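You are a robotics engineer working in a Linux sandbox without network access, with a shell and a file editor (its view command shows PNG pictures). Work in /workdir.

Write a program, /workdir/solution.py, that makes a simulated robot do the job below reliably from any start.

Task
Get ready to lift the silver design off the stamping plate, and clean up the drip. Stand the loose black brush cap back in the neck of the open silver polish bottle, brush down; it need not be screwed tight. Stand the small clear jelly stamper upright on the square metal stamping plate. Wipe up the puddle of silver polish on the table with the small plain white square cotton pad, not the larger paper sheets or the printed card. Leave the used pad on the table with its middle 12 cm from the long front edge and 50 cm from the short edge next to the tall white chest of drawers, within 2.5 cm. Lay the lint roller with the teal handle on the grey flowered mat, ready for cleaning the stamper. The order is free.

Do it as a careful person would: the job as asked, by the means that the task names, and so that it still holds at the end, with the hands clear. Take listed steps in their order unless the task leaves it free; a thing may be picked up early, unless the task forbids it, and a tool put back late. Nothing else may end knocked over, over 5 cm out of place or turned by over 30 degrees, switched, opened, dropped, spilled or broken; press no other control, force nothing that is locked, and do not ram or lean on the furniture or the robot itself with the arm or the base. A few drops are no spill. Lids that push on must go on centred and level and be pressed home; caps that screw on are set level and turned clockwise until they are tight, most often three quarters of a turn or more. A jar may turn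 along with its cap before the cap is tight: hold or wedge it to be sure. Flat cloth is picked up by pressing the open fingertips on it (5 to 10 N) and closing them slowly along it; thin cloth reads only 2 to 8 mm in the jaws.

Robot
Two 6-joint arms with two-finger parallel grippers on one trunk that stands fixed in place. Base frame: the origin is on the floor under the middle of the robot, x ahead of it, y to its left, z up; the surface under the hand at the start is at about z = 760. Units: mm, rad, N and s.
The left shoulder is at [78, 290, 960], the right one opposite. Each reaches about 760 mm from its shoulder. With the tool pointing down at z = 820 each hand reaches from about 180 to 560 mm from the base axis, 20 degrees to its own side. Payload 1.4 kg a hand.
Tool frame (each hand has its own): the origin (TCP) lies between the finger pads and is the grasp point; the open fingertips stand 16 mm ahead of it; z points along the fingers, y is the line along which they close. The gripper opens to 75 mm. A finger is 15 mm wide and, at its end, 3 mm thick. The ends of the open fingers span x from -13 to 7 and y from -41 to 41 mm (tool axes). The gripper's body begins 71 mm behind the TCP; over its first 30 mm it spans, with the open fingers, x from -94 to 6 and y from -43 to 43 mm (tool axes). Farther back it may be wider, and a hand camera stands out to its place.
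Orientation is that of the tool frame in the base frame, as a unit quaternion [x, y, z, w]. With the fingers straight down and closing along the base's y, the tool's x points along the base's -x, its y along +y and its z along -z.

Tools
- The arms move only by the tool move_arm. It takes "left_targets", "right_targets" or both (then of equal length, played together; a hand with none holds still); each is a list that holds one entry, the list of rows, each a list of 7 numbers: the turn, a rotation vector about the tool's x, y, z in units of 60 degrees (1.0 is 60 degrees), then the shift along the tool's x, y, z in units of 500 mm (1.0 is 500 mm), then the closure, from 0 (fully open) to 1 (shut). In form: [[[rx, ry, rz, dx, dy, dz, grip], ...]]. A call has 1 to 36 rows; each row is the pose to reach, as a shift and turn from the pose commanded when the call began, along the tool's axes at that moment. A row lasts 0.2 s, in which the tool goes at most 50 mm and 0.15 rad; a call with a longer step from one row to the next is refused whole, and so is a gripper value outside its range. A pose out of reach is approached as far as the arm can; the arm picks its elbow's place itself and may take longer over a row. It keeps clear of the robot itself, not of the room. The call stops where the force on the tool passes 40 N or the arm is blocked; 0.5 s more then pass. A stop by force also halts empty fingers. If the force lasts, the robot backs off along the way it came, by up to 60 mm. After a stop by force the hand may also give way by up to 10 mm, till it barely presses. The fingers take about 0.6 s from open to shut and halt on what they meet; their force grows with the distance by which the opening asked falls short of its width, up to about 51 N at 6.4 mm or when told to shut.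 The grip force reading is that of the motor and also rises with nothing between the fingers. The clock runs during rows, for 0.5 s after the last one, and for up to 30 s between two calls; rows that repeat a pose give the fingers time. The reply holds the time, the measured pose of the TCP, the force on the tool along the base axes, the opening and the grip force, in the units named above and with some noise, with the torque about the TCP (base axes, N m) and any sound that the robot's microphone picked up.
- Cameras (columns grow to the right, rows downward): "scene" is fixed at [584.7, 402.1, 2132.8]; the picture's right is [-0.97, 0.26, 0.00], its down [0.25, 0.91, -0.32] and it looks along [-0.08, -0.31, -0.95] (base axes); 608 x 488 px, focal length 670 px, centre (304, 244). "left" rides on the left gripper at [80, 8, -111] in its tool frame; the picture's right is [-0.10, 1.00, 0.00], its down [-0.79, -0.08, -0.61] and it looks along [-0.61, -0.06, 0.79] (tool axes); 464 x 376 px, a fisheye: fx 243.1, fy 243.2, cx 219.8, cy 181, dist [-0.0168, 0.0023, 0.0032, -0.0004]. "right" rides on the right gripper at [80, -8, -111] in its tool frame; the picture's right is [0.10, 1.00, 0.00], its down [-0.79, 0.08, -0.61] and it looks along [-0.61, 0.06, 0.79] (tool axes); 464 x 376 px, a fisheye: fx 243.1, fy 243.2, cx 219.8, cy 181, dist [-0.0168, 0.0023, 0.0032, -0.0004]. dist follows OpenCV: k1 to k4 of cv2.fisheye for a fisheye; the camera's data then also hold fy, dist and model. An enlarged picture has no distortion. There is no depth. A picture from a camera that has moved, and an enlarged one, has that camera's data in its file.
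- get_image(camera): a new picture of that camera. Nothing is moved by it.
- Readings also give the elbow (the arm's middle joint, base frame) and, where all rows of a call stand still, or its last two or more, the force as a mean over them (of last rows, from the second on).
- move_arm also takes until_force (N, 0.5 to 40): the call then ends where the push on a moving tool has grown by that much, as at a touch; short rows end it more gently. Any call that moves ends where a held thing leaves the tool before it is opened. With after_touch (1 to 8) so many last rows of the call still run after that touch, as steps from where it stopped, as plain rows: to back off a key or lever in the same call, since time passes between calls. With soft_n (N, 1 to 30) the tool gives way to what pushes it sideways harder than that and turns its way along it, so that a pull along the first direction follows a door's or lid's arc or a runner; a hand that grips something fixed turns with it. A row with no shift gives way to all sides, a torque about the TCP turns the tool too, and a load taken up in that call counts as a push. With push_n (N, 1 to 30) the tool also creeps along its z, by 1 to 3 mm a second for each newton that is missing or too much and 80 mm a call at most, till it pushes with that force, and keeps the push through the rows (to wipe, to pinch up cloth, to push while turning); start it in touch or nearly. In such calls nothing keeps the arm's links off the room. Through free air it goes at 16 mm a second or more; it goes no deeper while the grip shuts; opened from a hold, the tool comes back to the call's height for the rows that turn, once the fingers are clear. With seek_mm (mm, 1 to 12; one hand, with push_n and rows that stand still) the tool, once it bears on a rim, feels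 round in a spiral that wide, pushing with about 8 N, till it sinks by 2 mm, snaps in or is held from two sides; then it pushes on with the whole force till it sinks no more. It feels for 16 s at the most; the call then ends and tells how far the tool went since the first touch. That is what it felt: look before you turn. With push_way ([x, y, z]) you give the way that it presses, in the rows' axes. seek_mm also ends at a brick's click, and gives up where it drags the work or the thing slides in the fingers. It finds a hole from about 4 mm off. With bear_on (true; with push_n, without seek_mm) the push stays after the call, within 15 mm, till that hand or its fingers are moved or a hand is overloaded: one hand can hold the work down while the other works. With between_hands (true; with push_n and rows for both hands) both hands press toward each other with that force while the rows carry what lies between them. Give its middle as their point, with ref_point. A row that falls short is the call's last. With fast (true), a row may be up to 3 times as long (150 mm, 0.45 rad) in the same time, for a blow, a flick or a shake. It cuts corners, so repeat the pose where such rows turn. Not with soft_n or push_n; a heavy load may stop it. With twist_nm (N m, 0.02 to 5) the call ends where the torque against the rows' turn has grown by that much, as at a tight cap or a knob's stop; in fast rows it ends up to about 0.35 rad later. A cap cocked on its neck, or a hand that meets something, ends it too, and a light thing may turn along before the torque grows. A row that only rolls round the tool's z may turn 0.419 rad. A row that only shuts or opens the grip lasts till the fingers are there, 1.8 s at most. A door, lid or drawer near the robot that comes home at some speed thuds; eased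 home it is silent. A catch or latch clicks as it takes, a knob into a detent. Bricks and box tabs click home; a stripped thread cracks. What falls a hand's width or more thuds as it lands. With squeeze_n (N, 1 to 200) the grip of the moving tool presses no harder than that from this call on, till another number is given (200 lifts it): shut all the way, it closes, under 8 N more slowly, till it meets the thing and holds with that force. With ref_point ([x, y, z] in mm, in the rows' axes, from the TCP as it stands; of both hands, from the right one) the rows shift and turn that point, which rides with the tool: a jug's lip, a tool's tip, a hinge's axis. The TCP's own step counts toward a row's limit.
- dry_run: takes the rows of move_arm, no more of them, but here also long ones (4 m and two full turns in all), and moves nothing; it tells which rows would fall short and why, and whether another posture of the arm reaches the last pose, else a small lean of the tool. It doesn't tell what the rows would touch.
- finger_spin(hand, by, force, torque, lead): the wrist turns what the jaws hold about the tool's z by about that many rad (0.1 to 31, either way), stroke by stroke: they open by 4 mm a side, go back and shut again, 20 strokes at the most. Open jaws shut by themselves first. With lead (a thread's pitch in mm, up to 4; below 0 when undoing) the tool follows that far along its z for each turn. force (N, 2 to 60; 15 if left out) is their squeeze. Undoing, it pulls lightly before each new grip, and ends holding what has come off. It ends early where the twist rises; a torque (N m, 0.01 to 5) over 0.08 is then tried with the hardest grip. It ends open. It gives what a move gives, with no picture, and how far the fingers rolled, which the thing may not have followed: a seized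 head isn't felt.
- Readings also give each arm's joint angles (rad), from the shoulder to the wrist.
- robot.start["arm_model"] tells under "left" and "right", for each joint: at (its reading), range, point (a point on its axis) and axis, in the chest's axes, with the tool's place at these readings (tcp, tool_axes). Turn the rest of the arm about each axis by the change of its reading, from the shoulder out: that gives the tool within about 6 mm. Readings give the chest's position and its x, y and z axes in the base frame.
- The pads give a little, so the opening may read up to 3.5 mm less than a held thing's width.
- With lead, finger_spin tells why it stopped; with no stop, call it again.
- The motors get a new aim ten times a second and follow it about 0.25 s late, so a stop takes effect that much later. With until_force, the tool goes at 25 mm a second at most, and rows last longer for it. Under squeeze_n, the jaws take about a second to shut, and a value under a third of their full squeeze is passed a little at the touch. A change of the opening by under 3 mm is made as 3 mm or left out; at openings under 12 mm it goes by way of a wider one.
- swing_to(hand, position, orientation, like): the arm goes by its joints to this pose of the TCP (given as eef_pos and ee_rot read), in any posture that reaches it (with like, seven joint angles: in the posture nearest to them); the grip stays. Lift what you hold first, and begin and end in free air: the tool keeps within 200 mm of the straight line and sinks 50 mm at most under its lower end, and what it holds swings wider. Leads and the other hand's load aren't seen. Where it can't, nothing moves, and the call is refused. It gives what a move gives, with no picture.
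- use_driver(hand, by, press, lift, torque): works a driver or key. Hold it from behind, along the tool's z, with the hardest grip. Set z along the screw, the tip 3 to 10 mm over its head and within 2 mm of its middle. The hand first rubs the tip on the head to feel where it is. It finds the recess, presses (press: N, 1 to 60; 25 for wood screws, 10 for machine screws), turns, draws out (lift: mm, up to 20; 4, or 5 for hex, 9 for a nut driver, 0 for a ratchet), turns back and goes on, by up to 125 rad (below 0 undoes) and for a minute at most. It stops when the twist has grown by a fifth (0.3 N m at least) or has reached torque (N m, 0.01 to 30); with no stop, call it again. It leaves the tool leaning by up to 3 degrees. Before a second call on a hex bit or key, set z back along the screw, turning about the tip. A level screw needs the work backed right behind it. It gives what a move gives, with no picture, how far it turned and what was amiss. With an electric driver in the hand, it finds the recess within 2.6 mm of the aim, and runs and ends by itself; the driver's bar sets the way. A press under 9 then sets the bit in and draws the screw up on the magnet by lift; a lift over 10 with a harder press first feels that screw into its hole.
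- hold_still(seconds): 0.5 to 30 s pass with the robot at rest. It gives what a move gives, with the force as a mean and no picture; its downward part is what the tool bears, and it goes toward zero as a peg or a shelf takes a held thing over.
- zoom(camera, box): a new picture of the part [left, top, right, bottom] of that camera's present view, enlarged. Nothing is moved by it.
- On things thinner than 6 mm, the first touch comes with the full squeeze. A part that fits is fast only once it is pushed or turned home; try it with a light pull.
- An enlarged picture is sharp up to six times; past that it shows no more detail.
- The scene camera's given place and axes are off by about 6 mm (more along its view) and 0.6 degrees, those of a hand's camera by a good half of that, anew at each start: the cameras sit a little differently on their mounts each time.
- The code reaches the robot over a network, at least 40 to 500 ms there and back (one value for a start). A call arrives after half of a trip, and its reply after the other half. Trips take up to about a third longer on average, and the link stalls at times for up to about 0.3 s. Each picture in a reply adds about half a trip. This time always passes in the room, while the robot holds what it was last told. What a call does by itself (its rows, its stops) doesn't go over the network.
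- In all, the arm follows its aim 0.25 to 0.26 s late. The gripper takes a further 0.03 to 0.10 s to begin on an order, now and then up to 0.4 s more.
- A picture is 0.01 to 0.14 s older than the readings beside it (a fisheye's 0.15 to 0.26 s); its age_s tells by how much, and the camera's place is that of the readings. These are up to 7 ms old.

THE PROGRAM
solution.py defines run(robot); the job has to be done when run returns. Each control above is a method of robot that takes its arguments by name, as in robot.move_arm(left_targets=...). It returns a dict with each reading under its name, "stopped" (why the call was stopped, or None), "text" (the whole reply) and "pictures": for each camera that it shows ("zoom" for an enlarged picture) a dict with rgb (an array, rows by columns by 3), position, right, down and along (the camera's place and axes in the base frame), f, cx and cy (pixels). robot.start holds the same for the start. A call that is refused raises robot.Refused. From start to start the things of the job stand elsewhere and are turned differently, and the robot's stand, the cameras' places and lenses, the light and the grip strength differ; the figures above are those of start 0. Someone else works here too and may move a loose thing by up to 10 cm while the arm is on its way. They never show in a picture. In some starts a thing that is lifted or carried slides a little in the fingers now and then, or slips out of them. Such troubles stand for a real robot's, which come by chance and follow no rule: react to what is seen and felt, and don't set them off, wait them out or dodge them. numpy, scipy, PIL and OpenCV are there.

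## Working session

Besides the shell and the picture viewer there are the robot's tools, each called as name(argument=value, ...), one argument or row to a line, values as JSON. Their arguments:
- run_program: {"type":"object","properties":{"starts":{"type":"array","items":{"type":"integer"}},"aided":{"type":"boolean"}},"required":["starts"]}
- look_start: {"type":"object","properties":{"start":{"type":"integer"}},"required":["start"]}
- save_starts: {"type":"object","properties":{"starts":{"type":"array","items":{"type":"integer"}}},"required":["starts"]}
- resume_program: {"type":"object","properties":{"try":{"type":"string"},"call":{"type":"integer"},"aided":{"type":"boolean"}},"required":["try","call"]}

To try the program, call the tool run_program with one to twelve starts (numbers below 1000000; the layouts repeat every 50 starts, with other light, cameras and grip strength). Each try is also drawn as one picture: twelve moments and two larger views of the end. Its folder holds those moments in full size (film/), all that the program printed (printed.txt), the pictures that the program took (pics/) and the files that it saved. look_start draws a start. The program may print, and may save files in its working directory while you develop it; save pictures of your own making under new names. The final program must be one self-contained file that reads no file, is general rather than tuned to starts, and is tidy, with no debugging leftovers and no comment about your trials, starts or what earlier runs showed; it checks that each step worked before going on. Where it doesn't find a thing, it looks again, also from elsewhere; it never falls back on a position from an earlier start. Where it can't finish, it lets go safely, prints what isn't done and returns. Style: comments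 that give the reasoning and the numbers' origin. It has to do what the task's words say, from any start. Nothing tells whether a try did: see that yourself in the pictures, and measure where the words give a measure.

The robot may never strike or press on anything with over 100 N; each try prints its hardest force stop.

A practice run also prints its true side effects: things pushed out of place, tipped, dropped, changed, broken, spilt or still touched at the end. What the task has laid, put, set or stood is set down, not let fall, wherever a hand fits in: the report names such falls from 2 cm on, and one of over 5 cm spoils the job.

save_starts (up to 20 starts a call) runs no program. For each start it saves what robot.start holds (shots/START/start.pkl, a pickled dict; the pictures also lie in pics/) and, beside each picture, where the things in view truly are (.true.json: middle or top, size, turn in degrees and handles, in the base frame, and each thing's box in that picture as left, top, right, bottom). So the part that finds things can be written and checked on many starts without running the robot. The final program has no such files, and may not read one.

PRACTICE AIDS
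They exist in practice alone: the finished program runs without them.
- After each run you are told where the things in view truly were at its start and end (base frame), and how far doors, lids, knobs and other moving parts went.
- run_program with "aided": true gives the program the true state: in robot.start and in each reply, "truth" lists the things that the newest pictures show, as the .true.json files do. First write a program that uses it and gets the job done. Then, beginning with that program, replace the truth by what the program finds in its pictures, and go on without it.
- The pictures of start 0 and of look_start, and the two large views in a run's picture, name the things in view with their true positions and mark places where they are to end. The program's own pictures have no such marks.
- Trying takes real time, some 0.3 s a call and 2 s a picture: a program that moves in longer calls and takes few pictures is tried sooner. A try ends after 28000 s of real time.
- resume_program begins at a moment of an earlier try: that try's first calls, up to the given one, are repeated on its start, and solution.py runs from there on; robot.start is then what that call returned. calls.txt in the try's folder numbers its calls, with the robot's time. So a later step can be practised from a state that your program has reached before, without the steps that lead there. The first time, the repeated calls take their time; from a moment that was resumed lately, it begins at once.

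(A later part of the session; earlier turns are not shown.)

```bash
cd /workdir; ls; ls runs; cat src/a_core.py
```

```text
__pycache__
dev.py
exp1.py
feas.py
kin0.py
lay.py
lib.py
loc0.py
pics
runs
shots
side.py
solution.py
src
start0
t1.py
t2.py
t3.py
tools.py
v
vis0.py
003_start2
004_start2
005_start2
006_start0
006_start1
006_start2
006_start3
006_start4
006_start5
007_start1
008_start1
009_start4
import copy

import cv2
import numpy as np
from scipy import ndimage
from scipy.optimize import least_squares
from scipy.spatial.transform import Rotation

# All lengths are mm, in the base frame. The things' sizes were measured in enlarged pictures.
TABLE_Z = 760.0
MAT_Z = 761.0
MAT_HALF = np.array([142.5, 210.0])
UP = np.array([0.0, 0.0, 1.0])


class Trouble(Exception):
    """A step did not work out; the caller may look again and retry."""


# ---------------------------------------------------------------- geometry

def turn(axis, angle):
    return Rotation.from_rotvec(np.multiply.outer(angle, np.eye(3)[axis])).as_matrix()


def heading(angle):
    return np.stack([np.cos(angle), np.sin(angle), np.zeros_like(angle)], -1)


def unit(v):
    return v / np.linalg.norm(v, axis=-1, keepdims=True)


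def rotvec(R):
    return Rotation.from_matrix(R).as_rotvec()


def spin(v):
    return Rotation.from_rotvec(v).as_matrix()


def at_height(p, z):
    return np.array([p[0], p[1], z], float)


def combinations(*values):
    return [a.ravel() for a in np.meshgrid(*values, indexing="ij")]


def leaning(azimuth, lean):
    """Tool axes with the fingers leaning from straight down toward an azimuth, closing level."""
    return turn(2, azimuth) @ turn(1, np.pi - lean)


def grid(centre, half, step, yaw=0.0):
    """Points of a level rectangle; rows run along its own x, columns along its y."""
    x, y = (np.arange(-h, h + step / 2, step) for h in half)
    R = turn(2, yaw)
    return centre + x[:, None, None] * R[:, 0] + y[None, :, None] * R[:, 1]


def corners(centre, half, yaw=0.0):
    signs = np.array([[1, 1], [1, -1], [-1, -1], [-1, 1]])
    return centre + (signs * half) @ turn(2, yaw)[:, :2].T


def grey(rgb):
    return cv2.cvtColor(rgb, cv2.COLOR_RGB2GRAY).astype(np.float32)


def peak(values):
    """Place of the largest value along the last axis, refined by a parabola, and that value."""
    k = np.clip(values.argmax(-1), 1, values.shape[-1] - 2)[..., None]
    a, b, c = (np.take_along_axis(values, k + i, -1)[..., 0] for i in (-1, 0, 1))
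    return k[..., 0] + np.clip((c - a) / np.maximum(2 * (2 * b - a - c), 1e-9), -1, 1), b


# ---------------------------------------------------------------- cameras

class View:
    """A picture and the camera that took it."""

    def __init__(self, picture):
        self.rgb = picture["rgb"]
        self.C = np.array(picture["position"], float)
        u, _, vt = np.linalg.svd(np.stack([picture[k] for k in ("right", "down", "along")], 1))
        self.R = u @ vt
        self.f = np.array([picture["f"], picture.get("fy", picture["f"])])
        self.centre = np.array([picture["cx"], picture["cy"]]) - 0.5  # arrays index pixel middles
        self.dist = picture["dist"] if picture.get("model") == "fisheye" else None
        self.size = np.array(self.rgb.shape[1::-1])

    def placed(self, C, R):
        other = copy.copy(self)
        other.C, other.R = C, R
        return other

    def nudged(self, v):
        return self.placed(self.C + v[3:6], self.R @ spin(v[:3]))

    def _stretch(self, angle):
        return np.polyval([*self.dist[::-1], 1.0], angle * angle)

    def pixels(self, points):
        d = (np.asarray(points, float) - self.C) @ self.R
        if self.dist is None:
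            return d[..., :2] / np.maximum(d[..., 2:], 1e-3) * self.f + self.centre
        r = np.hypot(d[..., :1], d[..., 1:2]) + 1e-9
        angle = np.arctan2(r, d[..., 2:])
        return d[..., :2] / r * angle * self._stretch(angle) * self.f + self.centre

    def rays(self, pixels):
        n = (np.asarray(pixels, float) - self.centre) / self.f
        if self.dist is None:
            return unit(np.concatenate([n, np.ones_like(n[..., :1])], -1)) @ self.R.T
        angle = r = np.linalg.norm(n, axis=-1, keepdims=True) + 1e-9
        for _ in range(3):
            angle = r / self._stretch(angle)
        return np.concatenate([n / r * np.sin(angle), np.cos(angle)], -1) @ self.R.T

    def hit(self, pixels, z):
        d = self.rays(pixels)
        return self.C + d * (z - self.C[2]) / np.minimum(d[..., 2:], -1e-3)

    def inset(self, points):
        """How many pixels inside the picture's frame the points fall."""
        uv = self.pixels(points)
        return np.minimum(uv, self.size - 1 - uv).min(-1)

    def sample(self, points, image=None):
        uv = self.pixels(points).astype(np.float32)
        return cv2.remap(self.rgb if image is None else image, uv, None, cv2.INTER_LINEAR,
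                         borderMode=cv2.BORDER_REPLICATE)


def mosaic(views, points):
    """Colours of a 2-D array of points, blended from overlapping views; black where unseen."""
    total = np.zeros(points.shape, np.float32)
    weight = np.zeros(points.shape[:2] + (1,), np.float32)
    for view in views:
        w = np.clip(view.inset(points), 0, 30)[..., None]
        if w.any():
            total += view.sample(points) * w
            weight += w
    return total / np.maximum(weight, 1e-6)


class SceneCamera:
    """The fixed camera. Its given place is only approximate, until the mat has refined it."""

    def __init__(self, robot):
        self.robot = robot
        self.view = View(robot.start["pictures"]["scene"])

    def picture(self):
        picture = self.robot.get_image(camera="scene")["pictures"]["scene"]
        return View(picture).placed(self.view.C, self.view.R)

    def cover(self, outline, step):
        """Enlarged pictures that together show a convex outline at about step mm a pixel."""
        view = self.view
        uv = view.pixels(outline)
        depth = (outline.mean(0) - view.C) @ view.R[:, 2]
        size = view.size * np.clip(step * view.f[0] / depth, 1 / 6, 1)
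        low = np.clip(uv.min(0), 0, view.size - size)
        high = np.clip(uv.max(0) - size, low, view.size - size)
        counts = np.ceil((high - low) / (0.95 * size)).astype(int) + 1
        views = []
        for u, v in zip(*combinations(*(np.linspace(*a) for a in zip(low, high, counts)))):
            box = np.float32([u, v] + size * np.array([[0, 0], [1, 0], [1, 1], [0, 1]]))
            if cv2.intersectConvexConvex(box, np.float32(uv))[0] > 1:
                reply = self.robot.zoom(camera="scene", box=box[[0, 2]].ravel().tolist())
                views.append(View(reply["pictures"]["zoom"]).placed(view.C, view.R))
        return views


class Mat:
    """The flowered mat: a sharp top view of it is the map by which the hands find their place."""

    STEP = 0.4

    def __init__(self, scene):
        self.scene = scene
        self._find_roughly()
        self._fit_edges(scene.cover(self.outline(30), self.STEP))
        self.points = grid(self.centre, MAT_HALF + 25, self.STEP, self.yaw)
        self._rays = {}
        self._draw()

    def outline(self, margin=0.0):
        return corners(self.centre, MAT_HALF + margin, self.yaw)

    def local(self, points):
        return ((points - self.centre) @ turn(2, self.yaw))[..., :2]

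    def refresh(self):
        self.views = self.scene.cover(self.outline(25), self.STEP)
        self._draw()

    def _draw(self):
        self.rgb = mosaic(self.views, self.points)
        self.grey = grey(self.rgb)
        seen = ndimage.minimum_filter(self.grey, 9) > 0
        self._soft = cv2.GaussianBlur(self.grey, (0, 0), 1.2) * seen

    def _find_roughly(self):
        """The rectangle of the mat's size that is darker inside than outside on all four sides."""
        view, step, best = self.scene.picture(), 4.0, (0.0,)
        nx, ny = np.round(MAT_HALF / step).astype(int)
        for yaw in np.radians(np.arange(-30, 31, 1.5)):
            points = grid(np.array([620.0, 0.0, MAT_Z]), (360, 520), step, yaw)
            shade = np.log(grey(view.sample(points)) + 5)
            score = 0.0
            for axis, half, length in ((0, nx, ny), (1, ny, nx)):
                rise = np.roll(shade, -2, axis) - np.roll(shade, 2, axis)
                for side in (1, -1):
                    edge = ndimage.uniform_filter1d(np.clip(side * rise, -0.4, 0.4), 2 * length, 1 - axis)
                    score = score + np.roll(edge, -side * half, axis) / 4
            k = np.unravel_index(score.argmax(), score.shape)
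            best = max(best, (score[k], yaw, points[k]), key=lambda b: b[0])
        if best[0] < 0.12:
            raise Trouble("the mat is not in sight")
        _, self.yaw, self.centre = best

    def _fit_edges(self, views):
        """Four straight edges of known length fix the camera's height and lean over the table."""
        given, centre, yaw = self.scene.view, self.centre, self.yaw
        v = np.zeros(9)

        def errors(v, edges):
            camera, R = given.nudged(v), turn(2, yaw + v[8])
            off = [((camera.hit(uv, MAT_Z) - centre - [v[6], v[7], 0]) @ R)[:, axis] - place
                   for axis, place, uv in edges]
            return np.concatenate(off + [v[:3] / 0.06, v[3:6] / 50])  # the given place, weakly

        for reach in (12, 3, 1.5):
            edges, camera = [], given.nudged(v)
            self.views = [view.placed(camera.C, camera.R) for view in views]
            for axis, side in ((0, 1), (0, -1), (1, 1), (1, -1)):
                along = np.arange(20 - MAT_HALF[1 - axis], MAT_HALF[1 - axis] - 20, 3.0)
                out = side * turn(2, self.yaw)[:, axis]
                line = self.centre + MAT_HALF[axis] * out + along[:, None] * turn(2, self.yaw)[:, 1 - axis]
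                shade = grey(mosaic(self.views, line[:, None] + np.arange(-reach, reach, 0.2)[:, None] * out))
                k, rise = peak(ndimage.gaussian_filter1d(shade, 2, axis=1, order=1))
                good = (rise > 2) & (shade.min(1) > 0)
                found = line + (0.2 * k - reach)[:, None] * out
                edges.append((axis, side * MAT_HALF[axis], camera.pixels(found[good])))
            fit = least_squares(errors, v, args=(edges,), loss="cauchy", f_scale=reach / 10,
                                x_scale=[0.001] * 3 + [1] * 5 + [0.001])
            v = fit.x
            self.centre, self.yaw = centre + [v[6], v[7], 0], yaw + v[8]
        if (np.abs(fit.fun) < 0.3).sum() < 150:
            raise Trouble("the mat's edges are not clear")
        self.scene.view = camera = given.nudged(v)
        self.views = [view.placed(camera.C, camera.R) for view in views]

    def _expected(self, view):
        """The map as a camera would see it, and where it is known."""
        key = (*view.f, *view.centre)
        if key not in self._rays:
            u, v = ((np.arange(2 * n) + 0.5) / 2 - 0.5 for n in view.size)
            self._rays[key] = (view.rays(np.stack(np.meshgrid(u, v), -1)) @ view.R).astype(np.float32)
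        d = self._rays[key] @ (view.R.T @ turn(2, self.yaw)).astype(np.float32)
        start = self.local(view.C) - self.local(self.points[0, 0])
        place = (start + d[..., :2] * ((MAT_Z - view.C[2]) / np.minimum(d[..., 2:], -1e-3))) / self.STEP
        image = cv2.remap(self._soft, place[..., ::-1].astype(np.float32), None, cv2.INTER_LINEAR)
        image, known = (cv2.resize(a, tuple(view.size), interpolation=cv2.INTER_AREA)
                        for a in (image, np.float32(image > 0)))
        return image, known > 0.99

    def _matches(self, view, shade, reach, half):
        """Map points and the pixels at which the patches round them are really seen."""
        expected, known = self._expected(view)
        known = ndimage.minimum_filter(known, 2 * half + 1, mode="constant")
        padded = cv2.copyMakeBorder(shade, *[reach] * 4, cv2.BORDER_REPLICATE)
        pairs = []
        for y, x in np.argwhere(known[::half, ::half]) * half:
            patch = expected[y - half:y + half + 1, x - half:x + half + 1]
            if patch.std() < 8:
                continue
            window = padded[y - half:y + half + 1 + 2 * reach, x - half:x + half + 1 + 2 * reach]
            fit = cv2.matchTemplate(window, patch, cv2.TM_CCOEFF_NORMED)
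            _, best, _, (i, j) = cv2.minMaxLoc(fit)
            if best > 0.65 and 0 < min(i, j) and max(i, j) < 2 * reach:
                pairs.append((x, y, x + peak(fit[j])[0] - reach, y + peak(fit[:, i])[0] - reach))
        pairs = np.array(pairs, float).reshape(-1, 4)
        return view.hit(pairs[:, :2], MAT_Z), pairs[:, 2:]

    def locate(self, view, reach):
        """A hand camera's true place, searched within reach pixels; None if the match is poor."""
        shade, v = grey(view.rgb), np.zeros(6)

        def errors(v, points, seen):
            return np.concatenate([(view.nudged(v).pixels(points) - seen).ravel(), v[:3] * 2, v[3:] / 30])

        for reach, half in ((reach, 14), (6, 10), (3, 8), (3, 8), (3, 8)):
            found, before = self._matches(view.nudged(v), shade, reach, half), v
            if len(found[0]) < 12:
                return None
            for scale in (reach / 3, reach / 10):
                fit = least_squares(errors, v, args=found, loss="cauchy", f_scale=scale,
                                    x_scale=[0.005] * 3 + [1] * 3)
                v = fit.x
            if reach == 3 and np.abs(v - before)[3:].max() < 0.3:
                break
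        good = np.linalg.norm(fit.fun[:-6].reshape(-1, 2), axis=1) < 0.6
        return view.nudged(v) if good.sum() >= 45 and good.mean() > 0.6 else None


# ---------------------------------------------------------------- arms

# Joint ranges and link lengths as robot.start["arm_model"] gives them (its third joint is fixed).
LOW = np.array([-2.583, -1.536, 0.035, -1.536, 0.035, -2.059])
HIGH = np.array([3.019, 2.059, 3.054, 1.536, 3.107, 2.059])
UPPER_ARM, FOREARM, FOREARM_BEND = 264.0, np.hypot(60, 245), np.arctan2(60, 245)
WRIST_TO_TCP = np.array([44.0, 0.0, 166.3])
OPEN = 75.0


class Arm:
    """One arm. Poses given to it and by it are true ones, as the hand camera sees them on the mat.

    The readings differ from the truth mostly by a fixed offset of each joint. These offsets are
    fitted to all sightings so far; what is left of the last sighting is applied near to it.
    """

    # Expected sizes of: joint offsets, the shoulder's place, the camera's turn, the links' sag.
    PRIOR = np.array([0.04] * 6 + [8.0] * 3 + [0.004] * 3 + [0.015] * 2)

    def __init__(self, robot, side):
        self.robot, self.side = robot, side
        self.sign = 1.0 if side == "right" else -1.0
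        self.shoulder = np.array([60.0, -300.0 * self.sign, 960.0])
        self.reply = robot.start
        self.aim = self.reading()
        self.closure = 0.0
        self.mat = None
        self.errors = np.zeros(len(self.PRIOR))
        self.sightings = []
        self.rest = None
        self.lens = View(robot.start["pictures"][side])
        p, R = self.reading()
        self.mount = R.T @ (self.lens.C - p), R.T @ self.lens.R

    # -- readings and kinematics

    def reading(self):
        return (np.array(self.reply[self.side + "_eef_pos"], float),
                Rotation.from_quat(self.reply[self.side + "_ee_rot"]).as_matrix())

    def joints(self):
        return np.delete(self.reply[self.side + "_joint angles"], 2)

    def width(self):
        return self.reply[self.side + "_width"]

    def links(self, q):
        """Shoulder, elbow, both wrist points, and the tool's place and axes, for joint angles."""
        R = turn(2, self.sign * q[..., 0])
        points = [self.shoulder + R @ [20.0, 0, 0]]
        for joint, link in ((1, [0, 0, UPPER_ARM]), (2, [-60.0, 0, 245]), (3, [0, 0, 74.0])):
            R = R @ turn(1, q[..., joint])
            points.append(points[-1] + R @ link)
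        R = R @ turn(0, self.sign * (q[..., 4] - np.pi / 2)) @ turn(2, self.sign * q[..., 5])
        return (*points, points[-1] + R @ WRIST_TO_TCP, R)

    def forward(self, q):
        return self.links(q)[4:]

    def inverse(self, p, R):
        """Joint angles (elbow up) for tool poses, and by how much the arm could stretch farther."""
        x, z = R[..., 0], R[..., 2]
        wrist = p - R @ WRIST_TO_TCP - self.shoulder
        azimuth = np.arctan2(wrist[..., 1], wrist[..., 0])
        out, side = heading(azimuth), heading(azimuth + np.pi / 2)
        pitch = np.arctan2((z * out).sum(-1), z[..., 2]) % (2 * np.pi)
        r = (wrist * out).sum(-1) - 20 - 74 * np.sin(pitch)
        h = wrist[..., 2] - 74 * np.cos(pitch)
        span = np.hypot(r, h)
        bend = np.arccos(np.clip((span ** 2 - UPPER_ARM ** 2 - FOREARM ** 2) / (2 * UPPER_ARM * FOREARM), -1, 1))
        lift = np.arctan2(r, h) - np.arctan2(FOREARM * np.sin(bend), UPPER_ARM + FOREARM * np.cos(bend))
        x0 = np.cos(pitch)[..., None] * out - np.sin(pitch)[..., None] * UP
        roll = np.arctan2((x * np.cross(z, x0)).sum(-1), (x * x0).sum(-1))
        yaw = -np.arcsin(np.clip((z * side).sum(-1), -1, 1))
        elbow = bend + FOREARM_BEND
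        q = [self.sign * azimuth, lift, elbow, pitch - lift - elbow, np.pi / 2 + self.sign * yaw, self.sign * roll]
        return np.stack(q, -1), UPPER_ARM + FOREARM - span

    def _offsets(self, q, errors):
        sag = np.zeros_like(q)
        forearm = np.sin(q[..., 1] + q[..., 2] - FOREARM_BEND)
        sag[..., 1] = errors[12] * (np.sin(q[..., 1]) + forearm / 2)
        sag[..., 2] = errors[13] * forearm
        return errors[:6] + sag

    def _modelled(self, q, errors):
        p, R = self.forward(q + self._offsets(q, errors))
        return p + errors[6:9], R

    def _leftover(self, q):
        if self.rest is None:
            return np.zeros(6)
        near, rest = self.rest
        return np.exp(-np.sum((q - near) ** 2, -1) / 0.25)[..., None] * rest

    def true_pose(self, q):
        p, R = self._modelled(q, self.errors)
        rest = self._leftover(q)
        return p + rest[..., :3], spin(rest[..., 3:]) @ R

    def pose(self):
        return self.true_pose(self.inverse(*self.reading())[0])

    def solve(self, p, R):
        """The joint readings at which the tool truly has a pose, and the reach to spare."""
        p = p - self.errors[6:9]
        q, _ = self.inverse(p, R)
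        rest = self._leftover(q - self._offsets(q, self.errors))
        q, spare = self.inverse(p - rest[..., :3], spin(-rest[..., 3:]) @ R)
        q = q - self._offsets(q, self.errors)
        bend = q[..., 2] - FOREARM_BEND  # the controller, too, must take the elbow for bent
        return q, np.minimum(spare, (UPPER_ARM + FOREARM) * bend * np.abs(bend) / 8)

    # -- the hand camera

    def _camera(self, p, R, errors):
        return p + R @ self.mount[0], R @ self.mount[1] @ spin(errors[9:12])

    def camera(self):
        return self.lens.placed(*self._camera(*self.pose(), self.errors))

    def picture(self):
        picture = self.robot.get_image(camera=self.side)["pictures"][self.side]
        return View(picture).placed(*self._camera(*self.pose(), self.errors))

    def enlarged(self, points, margin=8):
        """An enlarged picture of the part of the view that holds the points."""
        camera = self.camera()
        uv = camera.pixels(points)
        half = max((np.ptp(uv, axis=0) / 2).max() + margin, 40)
        middle = (uv.min(0) + uv.max(0)) / 2
        box = np.concatenate([np.maximum(middle - half, 0), np.minimum(middle + half, camera.size)])
        if (box[2:] - box[:2]).min() < 20:
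            raise Trouble("the place to look at is out of the hand camera's view")
        view = View(self.robot.zoom(camera=self.side, box=box.tolist())["pictures"]["zoom"])
        return view.placed(camera.C, camera.R)

    def locate(self):
        """Finds the hand's true pose over the mat. Returns the picture, or None if it did not."""
        self.reply = self.robot.hold_still(seconds=0.5)
        picture = self.picture()
        view = self.mat.locate(picture, 12) if self.sightings else None
        view = view or self.mat.locate(picture, 36)  # 6 degrees and 20 mm at the worst
        if view is None:
            return None
        q = self.inverse(*self.reading())[0]
        self.sightings = [s for s in self.sightings if np.abs(s[0] - q).max() > 0.04] + [(q, view.C, view.R)]
        qs, Cs, Rs = map(np.array, zip(*self.sightings))

        def misses(errors):  # the joints' play is about 1.5 mm and 0.3 degrees
            C, R = self._camera(*self._modelled(qs, errors), errors)
            turns = rotvec(R @ Rs.transpose(0, 2, 1))
            return np.concatenate([(C - Cs).ravel() / 1.5, turns.ravel() / 0.005, errors / self.PRIOR])

        self.errors = least_squares(misses, self.errors, x_scale=self.PRIOR, loss="soft_l1", f_scale=2).x
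        R = view.R @ (self.mount[1] @ spin(self.errors[9:12])).T
        p_model, R_model = self._modelled(q, self.errors)
        self.rest = q, np.concatenate([view.C - R @ self.mount[0] - p_model, rotvec(R @ R_model.T)])
        return view

    # -- motion

    def play(self, poses, opening=None, **options):
        """Sends poses (as the readings count them), a row each. Returns why it stopped, or None."""
        if opening is not None:
            self.closure = float(np.clip(1 - opening / OPEN, 0, 1))
        for first in range(0, len(poses), 36):
            p0, R0 = self.aim
            part = poses[first:first + 36]
            rows = [[*(rotvec(R0.T @ R) / (np.pi / 3)), *(R0.T @ (p - p0) / 500), self.closure] for p, R in part]
            self.reply = self.robot.move_arm(**{self.side + "_targets": [np.array(rows).tolist()]}, **options)
            self.aim = part[-1]
            if self.reply["stopped"] or "push_n" in options:  # the controller has changed its aim
                self.aim = self.reading()
            if self.reply["stopped"]:
                return self.reply["stopped"]
        return None

    def rows(self, stations, step):
        """Poses along straight lines in joint space, from the present aim through the stations."""
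        poses, q0 = [], self.inverse(*self.aim)[0]
        for q1 in stations:
            p, R = self.forward(np.linspace(q0, q1, 21))
            longest = max(np.linalg.norm(np.diff(p, axis=0), axis=1).max() / step,
                          np.linalg.norm(rotvec(R[1:] @ R[:-1].transpose(0, 2, 1)), axis=1).max() / 0.13)
            count = max(1, int(np.ceil(20 * longest)))
            poses += zip(*self.forward(np.linspace(q0, q1, count + 1)[1:]))
            q0 = q1
        return poses

    def swing(self, stations, step=40, opening=None):
        """A move through free air that ends with a dying wiggle.

        The wiggle frees the joints of their friction's lag (up to 10 mm), so that the arm rests
        where it is aimed.
        """
        wiggle = np.array([1, 1, -1, 1.5, 1.5, 1.5]) * 0.014
        ending = [np.clip(stations[-1] + a * wiggle, LOW, HIGH) for a in (1, -0.8, 0.6, -0.4, 0.2, 0)]
        poses = self.rows(stations, step) + [self.forward(q) for q in ending]
        stop = self.play(poses, opening)
        if stop:
            raise Trouble(f"the {self.side} arm was stopped: {stop}")
        self.aim = self.reading()

    def shift(self, p, R, step=12, opening=None, gain=1.0, **options):
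        """Goes straight toward a true pose, by changing the aim by what is still missing."""
        p0, R0 = self.pose()
        now, aim = self.inverse(*self.reading())[0], self.inverse(*self.aim)[0]
        count = int(np.linalg.norm(p - p0) // 25) + 1
        parts = np.arange(1, count + 1)[:, None] / count
        q, _ = self.solve(p0 + parts * (p - p0), spin(parts * rotvec(R @ R0.T)) @ R0)
        stations = np.clip(aim + gain * (q - now), LOW + 0.005, HIGH - 0.005)
        stations[:, 2] = np.maximum(stations[:, 2], FOREARM_BEND + 0.08)
        return self.play(self.rows(stations, step), opening, **options)

    def settle(self, p, R, within, tries=6, look=True):
        """Corrects by sight till the tool is within so many mm of a pose. Returns the distance."""
        for attempt in range(tries + 1):
            if look:
                self.locate()
            here, axes = self.pose()
            miss = max(np.linalg.norm(here - p), 40 * np.linalg.norm(rotvec(axes @ R.T)))
            if miss < within or attempt == tries:
                return miss
            stop = self.shift(p, R)
            if stop:
                raise Trouble(f"the {self.side} arm was stopped: {stop}")

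    def jaws(self, opening, **options):
        self.play([self.aim] * 3, opening, **options)
        return self.width()
```

```bash
cd /workdir; cat src/c_plan.py; cat dev.py; cat exp1.py; cat tools.py
```

```text
# ---------------------------------------------------------------- planning

def hand_shape(arm, opening):
    """The hand as balls (x, y, z, radius) in tool axes; from its description and side views."""
    balls = []
    for z, back, thick in ((15.5, -9, 3), (9, -14, 3.5), (2, -19, 4.5), (-6, -25, 6), (-14, -30, 9.5),
                           (-23, -37, 13), (-33, -47, 17.5), (-45, -63, 23), (-57, -86, 28)):
        for x in np.linspace(6.5, back, int((6.5 - back) / 10) + 2):
            for y in (opening / 2, opening / 2 + thick):
                balls += [(x, y, z, 0), (x, -y, z, 0)]
    for x in np.linspace(-2, -89, 6):
        for y in np.linspace(-1, 1, 6):
            balls += [(x, y * max(38, opening / 2 + 21), -69, 9), (x, y * 38, -86, 9)]
    balls += [(-44, 0, -110, 34), (-44, 0, -135, 34), (-44, 0, -165, 40), (-44, 0, -200, 40), (-85, 0, -103, 16)]
    x, y, z = arm.mount[0]
    balls += [(rod, y, z - 12, 7) for rod in range(-10, 80, 10)] + [(x + 7.5, y, z - 10, 18)]
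    return np.array(balls, float)


def clearance(balls, p, R, obstacles):
    """Least gap between balls that ride with the poses and upright cylinders (x, y, radius, top)."""
    points = (p[:, None] + balls[:, :3] @ R.transpose(0, 2, 1)).astype(np.float32)
    gap = np.full(len(p), 100.0)
    for x, y, radius, top in obstacles:
        aside = np.maximum(np.hypot(points[..., 0] - x, points[..., 1] - y) - radius, 0)
        gap = np.minimum(gap, (np.hypot(aside, np.maximum(points[..., 2] - top, 0)) - balls[:, 3]).min(1))
    return gap


def drawn_back(arm, p, R, height):
    """The place from which a pose is approached: above it, and a little nearer, for the reach."""
    return p + height * (UP - 0.25 * unit((p - arm.shoulder) * [1, 1, 0]))


def strain(arm, p, R, opening, obstacles, height, lift=None):
    """How uncomfortable poses and the way down to them are; infinite where they can't be had.

    Each margin (reach, joint ranges, gaps to the table and to things) counts the more the smaller
    it is. The way down starts at drawn_back(), or straight above where lift is given.
    """
    top = drawn_back(arm, p, R, height) if lift is None else p + lift * UP
    cost = np.zeros(len(p))
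    for place in (p, top):
        q, spare = arm.solve(place, R)
        room = np.minimum(q - LOW, HIGH - q).min(-1)
        cost += np.where((spare > 2) & (room > 0.02), np.exp(-np.abs(spare) / 7) + np.exp(-np.abs(room) / 0.06), np.inf)
    fine = np.isfinite(cost)
    p, top, R = p[fine], top[fine], R[fine]
    balls = hand_shape(arm, opening)
    body = balls[balls[:, 2] < -20]
    table = (p[:, 2:] + R[:, 2] @ body[:, :3].T - body[:, 3]).min(1) - MAT_Z
    gap = np.minimum(table, np.min([clearance(balls, p + part * (top - p), R, obstacles) for part in (0, 0.25, 0.6)], 0))
    cost[fine] += np.where(gap > 1.5, 3 * np.exp(-np.abs(gap) / 5), np.inf)
    return cost


def grasp_axes(axis, across, pitch, roll):
    """Tool axes for holding a rod: the fingers close across it and point pitch off its axis.

    They come from the side opposite to across, rolled about the axis; the hand's body lies over
    the end to which the axis points, its camera over the other.
    """
    inward = np.cos(roll)[:, None] * across + np.sin(roll)[:, None] * np.cross(axis, across)
    z = np.cos(pitch)[:, None] * axis + np.sin(pitch)[:, None] * inward
    x = np.cos(pitch)[:, None] * inward - np.sin(pitch)[:, None] * axis
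    return np.stack([x, np.cross(z, x), z], -1)
"""development helpers: build, record and replay"""
import glob,pickle,os,json,numpy as np
from PIL import Image
def source(): return ''.join(open(f).read() for f in sorted(glob.glob('/workdir/src/*.py')))
def load():
    import types,sys
    open('/tmp/built_%d.py'%os.getpid(),'w').write(source())
    m=types.ModuleType('main');exec(compile(source(),'/tmp/built_%d.py'%os.getpid(),'exec'),m.__dict__);return m
def strip(r):
    r=dict(r);r['pictures']={k:{a:b for a,b in v.items() if a!='rgb'} for k,v in r.get('pictures',{}).items()};return r
class Rec:
    def __init__(s,robot):
        s.r=robot;s.start=robot.start;s.Refused=robot.Refused;s.f=open('calls.pkl','wb');pickle.dump(('start',{},strip(robot.start)),s.f);s.n=0;s.last=robot.start
    def __getattr__(s,name):
        def call(**kw):
            r=getattr(s.r,name)(**kw);s.n+=1;s.last=r;pickle.dump((name,kw,strip(r)),s.f);s.f.flush();return r
        return call
def calls(run):
    out=[];f=open(f'/workdir/runs/{run}/calls.pkl','rb')
    while True:
        try: out.append(pickle.load(f))
        except EOFError: return out
def reply(run,n,C=None):
    r=dict((C or calls(run))[n][2]);r['pictures']={k:dict(v,rgb=np.array(Image.open(f'/workdir/runs/{run}/pics/{n:03d}_{k}.png').convert('RGB'))) for k,v in r['pictures'].items()};return r
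class End(BaseException): pass
class Replay:
    class Refused(Exception): pass
    def __init__(s,run): s.run=run;s.C=calls(run);s.n=0;s.start=s.last=reply(run,0,s.C)
    def __getattr__(s,name):
        def call(**kw):
            s.n+=1
            if s.n>=len(s.C) or s.C[s.n][0]!=name: raise End(s.n,name)
            s.last=reply(s.run,s.n,s.C);return s.last
        return call
def things(r):
    T={}
    for o in r['truth']:
        if o['name']=='polish brush cap' and 'polish brush cap' in T and o['tilt']<30: continue
        T[o['name']]=o
    return T
import sys; sys.path.insert(0,'/workdir')
import dev; M=dev.load(); globals().update({k:v for k,v in M.__dict__.items() if not k.startswith('__')})
np.set_printoptions(precision=1,suppress=True,linewidth=170)
def setup(robot):
    arms={h:Arm(robot,h) for h in ('left','right')}
    for a in arms.values():
        a.park=a.inverse(np.array([130,-490*a.sign,1010.]),leaning(-1.22*a.sign,0.))[0]
        a.swing([a.inverse(np.array([300,-470*a.sign,1000.]),leaning(-.6*a.sign,0.))[0]])
        p,R=a.pose();v=a.enlarged(p+np.array([[6,39,15],[6,-39,15]])@R.T,12)
        a.swing([a.park])
    sc=SceneCamera(robot);mat=Mat(sc)
    for a in arms.values(): a.mat=mat
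    T=dev.things(robot.start);m=np.array(T['flowered work mat']['centre'])
    print('mat',mat.centre-m,np.degrees(mat.yaw))
    W=lambda p: mat.centre+turn(2,mat.yaw)@(np.array(p,float)-m)
    return arms,sc,mat,T,m,W
def calib(a,mat,spots=((-130,90,900,.25,0),(-60,60,880,.55,1.5),(-60,60,880,.55,-1.5),(-30,40,880,.75,0))):
    for dx,dy,z,lean,roll in spots:
        p=mat.centre*[1,1,0]+[dx,-a.sign*dy,z];az=np.arctan2(*(p-a.shoulder)[1::-1])
        q,sp=a.solve(p,leaning(az,lean)@turn(2,roll))
        if sp<3: continue
        a.swing([q]);p0=a.pose()[0];v=a.locate();print(' calib',a.side,v is not None,a.pose()[0]-p0)
def tips(a,v):
    g=grey(v.rgb);p,R=a.pose();out=[]
    for s in (1,-1):
        u,w=v.pixels(p+R@[6,39*s,15]).astype(int);win=g[max(0,w-25):w+25,max(0,u-25):u+25]
        th=(np.percentile(win,8)+np.percentile(win,80))/2
        yy,xx=np.nonzero(win<th);k=yy<yy.min()+4
        out.append((xx[k].mean()+max(0,u-25),yy.min()+max(0,w-25)))
    return out
def run(robot):
    robot=dev.Rec(robot)
    arms,sc,mat,T,m,W=setup(robot)
    import feas
    bot=W(T['silver stamping polish']['centre']);st=W(T['jelly stamper']['centre'])
    b=heading(np.radians(25)+mat.yaw);mouth=W(m+[-7,-15,9])-b*-2.5
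    obs=feas.obstacles(mat.centre,bot,st);obs2=feas.obstacles(mat.centre,None,st).tolist()+[(bot[0],bot[1],14,793)]
    for a in arms.values():
        calib(a,mat);a.swing([a.park])
    best=(np.inf,)
    for a in arms.values():
        pitch,roll,s=combinations(np.radians(np.arange(40,62,2.)),np.radians(np.arange(-20,21,2.5)),[16.,20.,24.])
        R=grasp_axes(b,-UP,pitch,roll)
        # lowest fingertip corner 1.5 mm over the plate
        corner=np.array([6.5,0,15.5]);drop=8-1.5-11*np.abs(np.sin(roll))
        p=mouth-s[:,None]*b-R@corner+(drop/np.cos(roll))[:,None]*(np.cos(pitch)[:,None]*R[...,0]+np.sin(pitch)[:,None]*R[...,2])
        c1=strain(a,p,R,28,obs,45)+(roll/.35)**2+((pitch-.95)/.5)**2
        for i in np.argsort(c1)[:150]:
            if not np.isfinite(c1[i]): break
            yaw=np.radians(np.arange(0,360,3.));R2=grasp_axes(-UP,heading(0.),np.full(len(yaw),pitch[i]),yaw)
            held=R[i].T@(mouth-p[i]);p2=at_height(bot,797)-R2@held
            c=c1[i]+strain(a,p2,R2,24,obs2,0,lift=55);j=c.argmin()
            if c[j]<best[0]: best=(c[j],a,p[i],R[i],p2[j],R2[j],held,np.degrees([pitch[i],roll[i],yaw[j]]),s[i],c1[i])
    print(best[0],best[1].side,best[6:])
    _,a,p,R,p2,R2,held=best[:7]
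    a.swing([a.solve(drawn_back(a,p,R,130),R)[0],a.solve(drawn_back(a,p,R,45),R)[0]],opening=28)
    print('pre',a.settle(drawn_back(a,p,R,45),R,2),robot.n);a.enlarged(np.array([mouth-35*b,mouth+30*b]))
    a.shift(p+8*UP,R);print('near',a.settle(p+8*UP,R,1.5),robot.n)
    a.shift(p,R);print('at',a.settle(p,R,1),a.pose()[0]-p,robot.n,a.reply[a.side+'_contact_force'])
    pp,RR=a.pose();held=RR.T@(mouth-pp);axis=RR.T@b;print('held',held,axis*100)
    a.enlarged(np.array([mouth-35*b,mouth+30*b]))
    print('w',a.jaws(0,squeeze_n=20));a.enlarged(np.array([mouth-35*b,mouth+30*b]))
    print(a.shift(drawn_back(a,p,R,100),R),a.width())
    def look():
        pp,RR=a.pose();a.enlarged(np.array([pp+RR@(held-35*axis),pp+RR@(held+30*axis)]),25)
    look()
    a.swing([a.solve(p2+110*UP,R2)[0],a.solve(p2+55*UP,R2)[0]],step=25)
    held[1]=0;axis[1]=0
    fix=np.cross(R2@axis,-UP);R2=spin(fix)@R2;p2=at_height(bot,797)-R2@held
    print('hover',a.settle(p2+50*UP,R2,.8),robot.n);look()
    o=arms['left' if a.side=='right' else 'right']
    eye=bot*[1,1,0]+[-110,-o.sign*110,900];az=np.arctan2(*(eye-o.shoulder)[1::-1])
    o.swing([o.solve(eye+[-60,-o.sign*60,0],leaning(az,.2))[0]]);print(o.locate() is not None)
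    def side(): o.enlarged(np.array([at_height(bot,770),at_height(bot,880)]),5)
    side()
    for h in (42,36,30,22,14,7,0):
        r=a.shift(p2+h*UP,R2,until_force=8);miss=a.settle(p2+h*UP,R2,1.2,tries=2)
        print(h,r,a.pose()[0]-p2-h*UP,a.reply[a.side+'_contact_force'],robot.n);side()
    look()
    a.jaws(26);side()
    print(a.shift(p2+60*UP,R2));side()
    a.swing([a.solve(p2+110*UP,R2)[0],a.park]);side()
    print([(t['name'],t['centre'],t['tilt']) for t in robot.last['truth'] if 'cap' in t['name'] or 'silver' in t['name']])
import json,pickle,numpy as np,cv2
from PIL import Image
def truth(s):
    return json.load(open(f'shots/{s}/pics/000_scene.true.json'))['things']
def start(s):
    return pickle.load(open(f'shots/{s}/start.pkl','rb'))
def grid(ims,cols):
    h=max(i.shape[0] for i in ims);w=max(i.shape[1] for i in ims)
    rows=(len(ims)+cols-1)//cols
    out=np.zeros((rows*h,cols*w,3),np.uint8)
    for k,i in enumerate(ims):
        if i.ndim==2: i=np.dstack([i]*3)
        out[(k//cols)*h:(k//cols)*h+i.shape[0],(k%cols)*w:(k%cols)*w+i.shape[1]]=i
    return out
def save(p,a): Image.fromarray(np.ascontiguousarray(a)).save(p)
```

```bash
cd /workdir; cat runs/009_start4/printed.txt | head -60; cat runs/009_start4/calls.txt | cut -c1-160 | sed -n 1,200p
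```

```text
mat [-7.7  0.   0. ] 0.1341047563435203
 calib left True [-8.74 -5.53  4.82]
 calib left True [-1.6   4.79 -1.92]
 calib left True [1.85 2.62 0.52]
 calib left True [-1.01  2.26 -1.25]
 calib right True [-4.91  9.36  0.2 ]
 calib right True [ 0.89 -9.33  0.14]
 calib right True [-7.41  3.82 -2.59]
 calib right True [0.91 0.85 2.93]
0.13993730678636718 right (array([-16.41,  -0.  ,  25.15]), array([52.,  0., 54.]), np.float64(24.0), np.float64(0.011483842681426902))
pre 0.7109800867904902 54
near 4.751764016944185 76
at 1.1436979126166054 [ 0.75 -0.65 -0.56] 97 [-3.2, -1.3, 0.7]
held [-16.47   0.92  24.45] [-78.87   0.03  61.48]
w 14.8
None 14.8
hover 4.594622764859432 123
True
42 None [ 1.71 -6.3   4.38] [1.9, 1.4, -0.7] 137
36 None [ 1.07 -7.36 10.84] [-0.1, -1.3, -1.6] 147
30 None [ 1.25 -7.77 17.13] [0.2, -1.2, -0.4] 157
22 None [ 1.47 -7.76 24.8 ] [1.1, -0.2, 0.7] 167
14 None [ 1.28 -8.03 32.54] [1.9, -0.3, -0.2] 177
7 stopped in row 1 (right hand): the force on the tool changed by as much as was asked (forearm on the other arm); the commanded pose now lies on the row's line, as far along as the tool got [ 5.46 -4.73 21.92] [-1.2, -3.4, 3.3] 187
0 None [ 5.21 -4.96 27.55] [-1.4, -3.0, 3.4] 197
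None
[('polish brush cap', [610.0, -173.0, 769.0], 90), ('silver stamping polish', [530.0, -147.0, 785.0], 0)]
1 3.8 s move_arm
2 4.3 s zoom
3 7.9 s move_arm
4 11.9 s move_arm
5 12.5 s zoom
6 16.2 s move_arm
7 16.7 s get_image
8 17.7 s zoom
9 18.4 s zoom
10 19.1 s zoom
11 19.9 s zoom
12 20.6 s zoom
13 21.3 s zoom
14 29.2 s move_arm
15 30.7 s hold_still
16 31.1 s get_image
17 36.3 s move_arm
18 37.8 s hold_still
19 38.3 s get_image
20 46.0 s move_arm
21 47.5 s hold_still
22 48.0 s get_image
23 53.4 s move_arm
24 54.8 s hold_still
25 55.4 s get_image
26 63.5 s move_arm
27 69.9 s move_arm
28 71.4 s hold_still
29 71.8 s get_image
30 77.3 s move_arm
31 78.7 s hold_still
32 79.2 s get_image
33 87.0 s move_arm
34 88.5 s hold_still
35 88.9 s get_image
36 94.3 s move_arm
37 95.8 s hold_still
38 96.3 s get_image
39 104.2 s move_arm
40 113.1 s move_arm
41 114.6 s hold_still
42 115.2 s get_image
43 117.2 s move_arm
44 118.7 s hold_still
45 119.2 s get_image
46 121.2 s move_arm
47 122.6 s hold_still
48 123.1 s get_image
49 125.2 s move_arm
50 126.7 s hold_still
51 127.2 s get_image
52 129.2 s move_arm
53 130.7 s hold_still
54 131.2 s get_image
55 132.6 s zoom
56 134.7 s move_arm
57 136.1 s hold_still
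58 136.6 s get_image
59 139.0 s move_arm
60 140.5 s hold_still
61 141.0 s get_image
62 143.2 s move_arm
63 144.7 s hold_still
64 145.2 s get_image
65 147.2 s move_arm
66 148.7 s hold_still
67 149.2 s get_image
68 151.2 s move_arm
69 152.7 s hold_still
70 153.2 s get_image
71 155.1 s move_arm
72 156.6 s hold_still
73 157.1 s get_image
74 159.0 s move_arm
75 160.4 s hold_still
76 160.9 s get_image
77 162.9 s move_arm
78 164.4 s hold_still
79 164.9 s get_image
80 166.8 s move_arm
81 168.3 s hold_still
82 168.8 s get_image
83 170.7 s move_arm
84 172.2 s hold_still
85 172.6 s get_image
86 174.6 s move_arm
87 176.1 s hold_still
88 176.6 s get_image
89 178.5 s move_arm
90 180.0 s hold_still
91 180.5 s get_image
92 182.5 s move_arm
93 184.0 s hold_still
94 184.5 s get_image
95 186.4 s move_arm
96 188.0 s hold_still
97 188.5 s get_image
98 189.7 s zoom
99 192.6 s move_arm
100 193.1 s zoom
101 196.3 s move_arm
102 196.8 s zoom
103 203.6 s move_arm
104 205.1 s hold_still
105 205.6 s get_image
106 207.6 s move_arm
107 209.1 s hold_still
108 209.6 s get_image
109 211.5 s move_arm
110 213.0 s hold_still
111 213.4 s get_image
112 215.3 s move_arm
113 216.9 s hold_still
114 217.3 s get_image
115 219.3 s move_arm
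116 220.8 s hold_still
117 221.2 s get_image
118 223.3 s move_arm
119 224.8 s hold_still
120 225.2 s get_image
121 227.2 s move_arm
122 228.6 s hold_still
123 229.1 s get_image
124 230.3 s zoom
125 235.3 s move_arm
126 236.8 s hold_still
127 237.3 s get_image
128 238.3 s zoom
129 239.7 s move_arm
130 241.1 s hold_still
131 241.6 s get_image
132 243.6 s move_arm
133 245.2 s hold_still
134 245.6 s get_image
135 247.5 s move_arm
136 249.0 s hold_still
137 249.5 s get_image
138 250.8 s zoom
139 252.2 s move_arm
140 253.7 s hold_still
141 254.2 s get_image
142 256.2 s move_arm
143 257.7 s hold_still
144 258.3 s get_image
145 260.2 s move_arm
146 261.6 s hold_still
147 262.1 s get_image
148 263.3 s zoom
149 264.8 s move_arm
150 266.2 s hold_still
151 266.8 s get_image
152 268.7 s move_arm
153 270.2 s hold_still
154 270.7 s get_image
155 272.7 s move_arm
156 274.2 s hold_still
157 274.7 s get_image
158 276.0 s zoom
159 277.7 s move_arm
160 279.2 s hold_still
161 279.7 s get_image
162 281.6 s move_arm
163 283.1 s hold_still
164 283.6 s get_image
165 285.5 s move_arm
166 287.0 s hold_still
167 287.5 s get_image
168 288.9 s zoom
169 290.4 s move_arm
170 291.9 s hold_still
171 292.3 s get_image
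172 294.3 s move_arm
173 295.8 s hold_still
174 296.2 s get_image
175 298.2 s move_arm
176 299.7 s hold_still
177 300.1 s get_image
178 301.5 s zoom
179 303.2 s move_arm
180 304.7 s hold_still
181 305.2 s get_image
182 307.7 s move_arm
183 309.2 s hold_still
184 309.8 s get_image
185 311.7 s move_arm
186 313.2 s hold_still
187 313.7 s get_image
188 315.0 s zoom
189 316.5 s move_arm
190 318.0 s hold_still
191 318.4 s get_image
192 320.4 s move_arm
193 321.9 s hold_still
194 322.4 s get_image
195 324.3 s move_arm
196 325.8 s hold_still
197 326.4 s get_image
198 327.6 s zoom
199 328.4 s zoom
200 330.4 s move_arm
```

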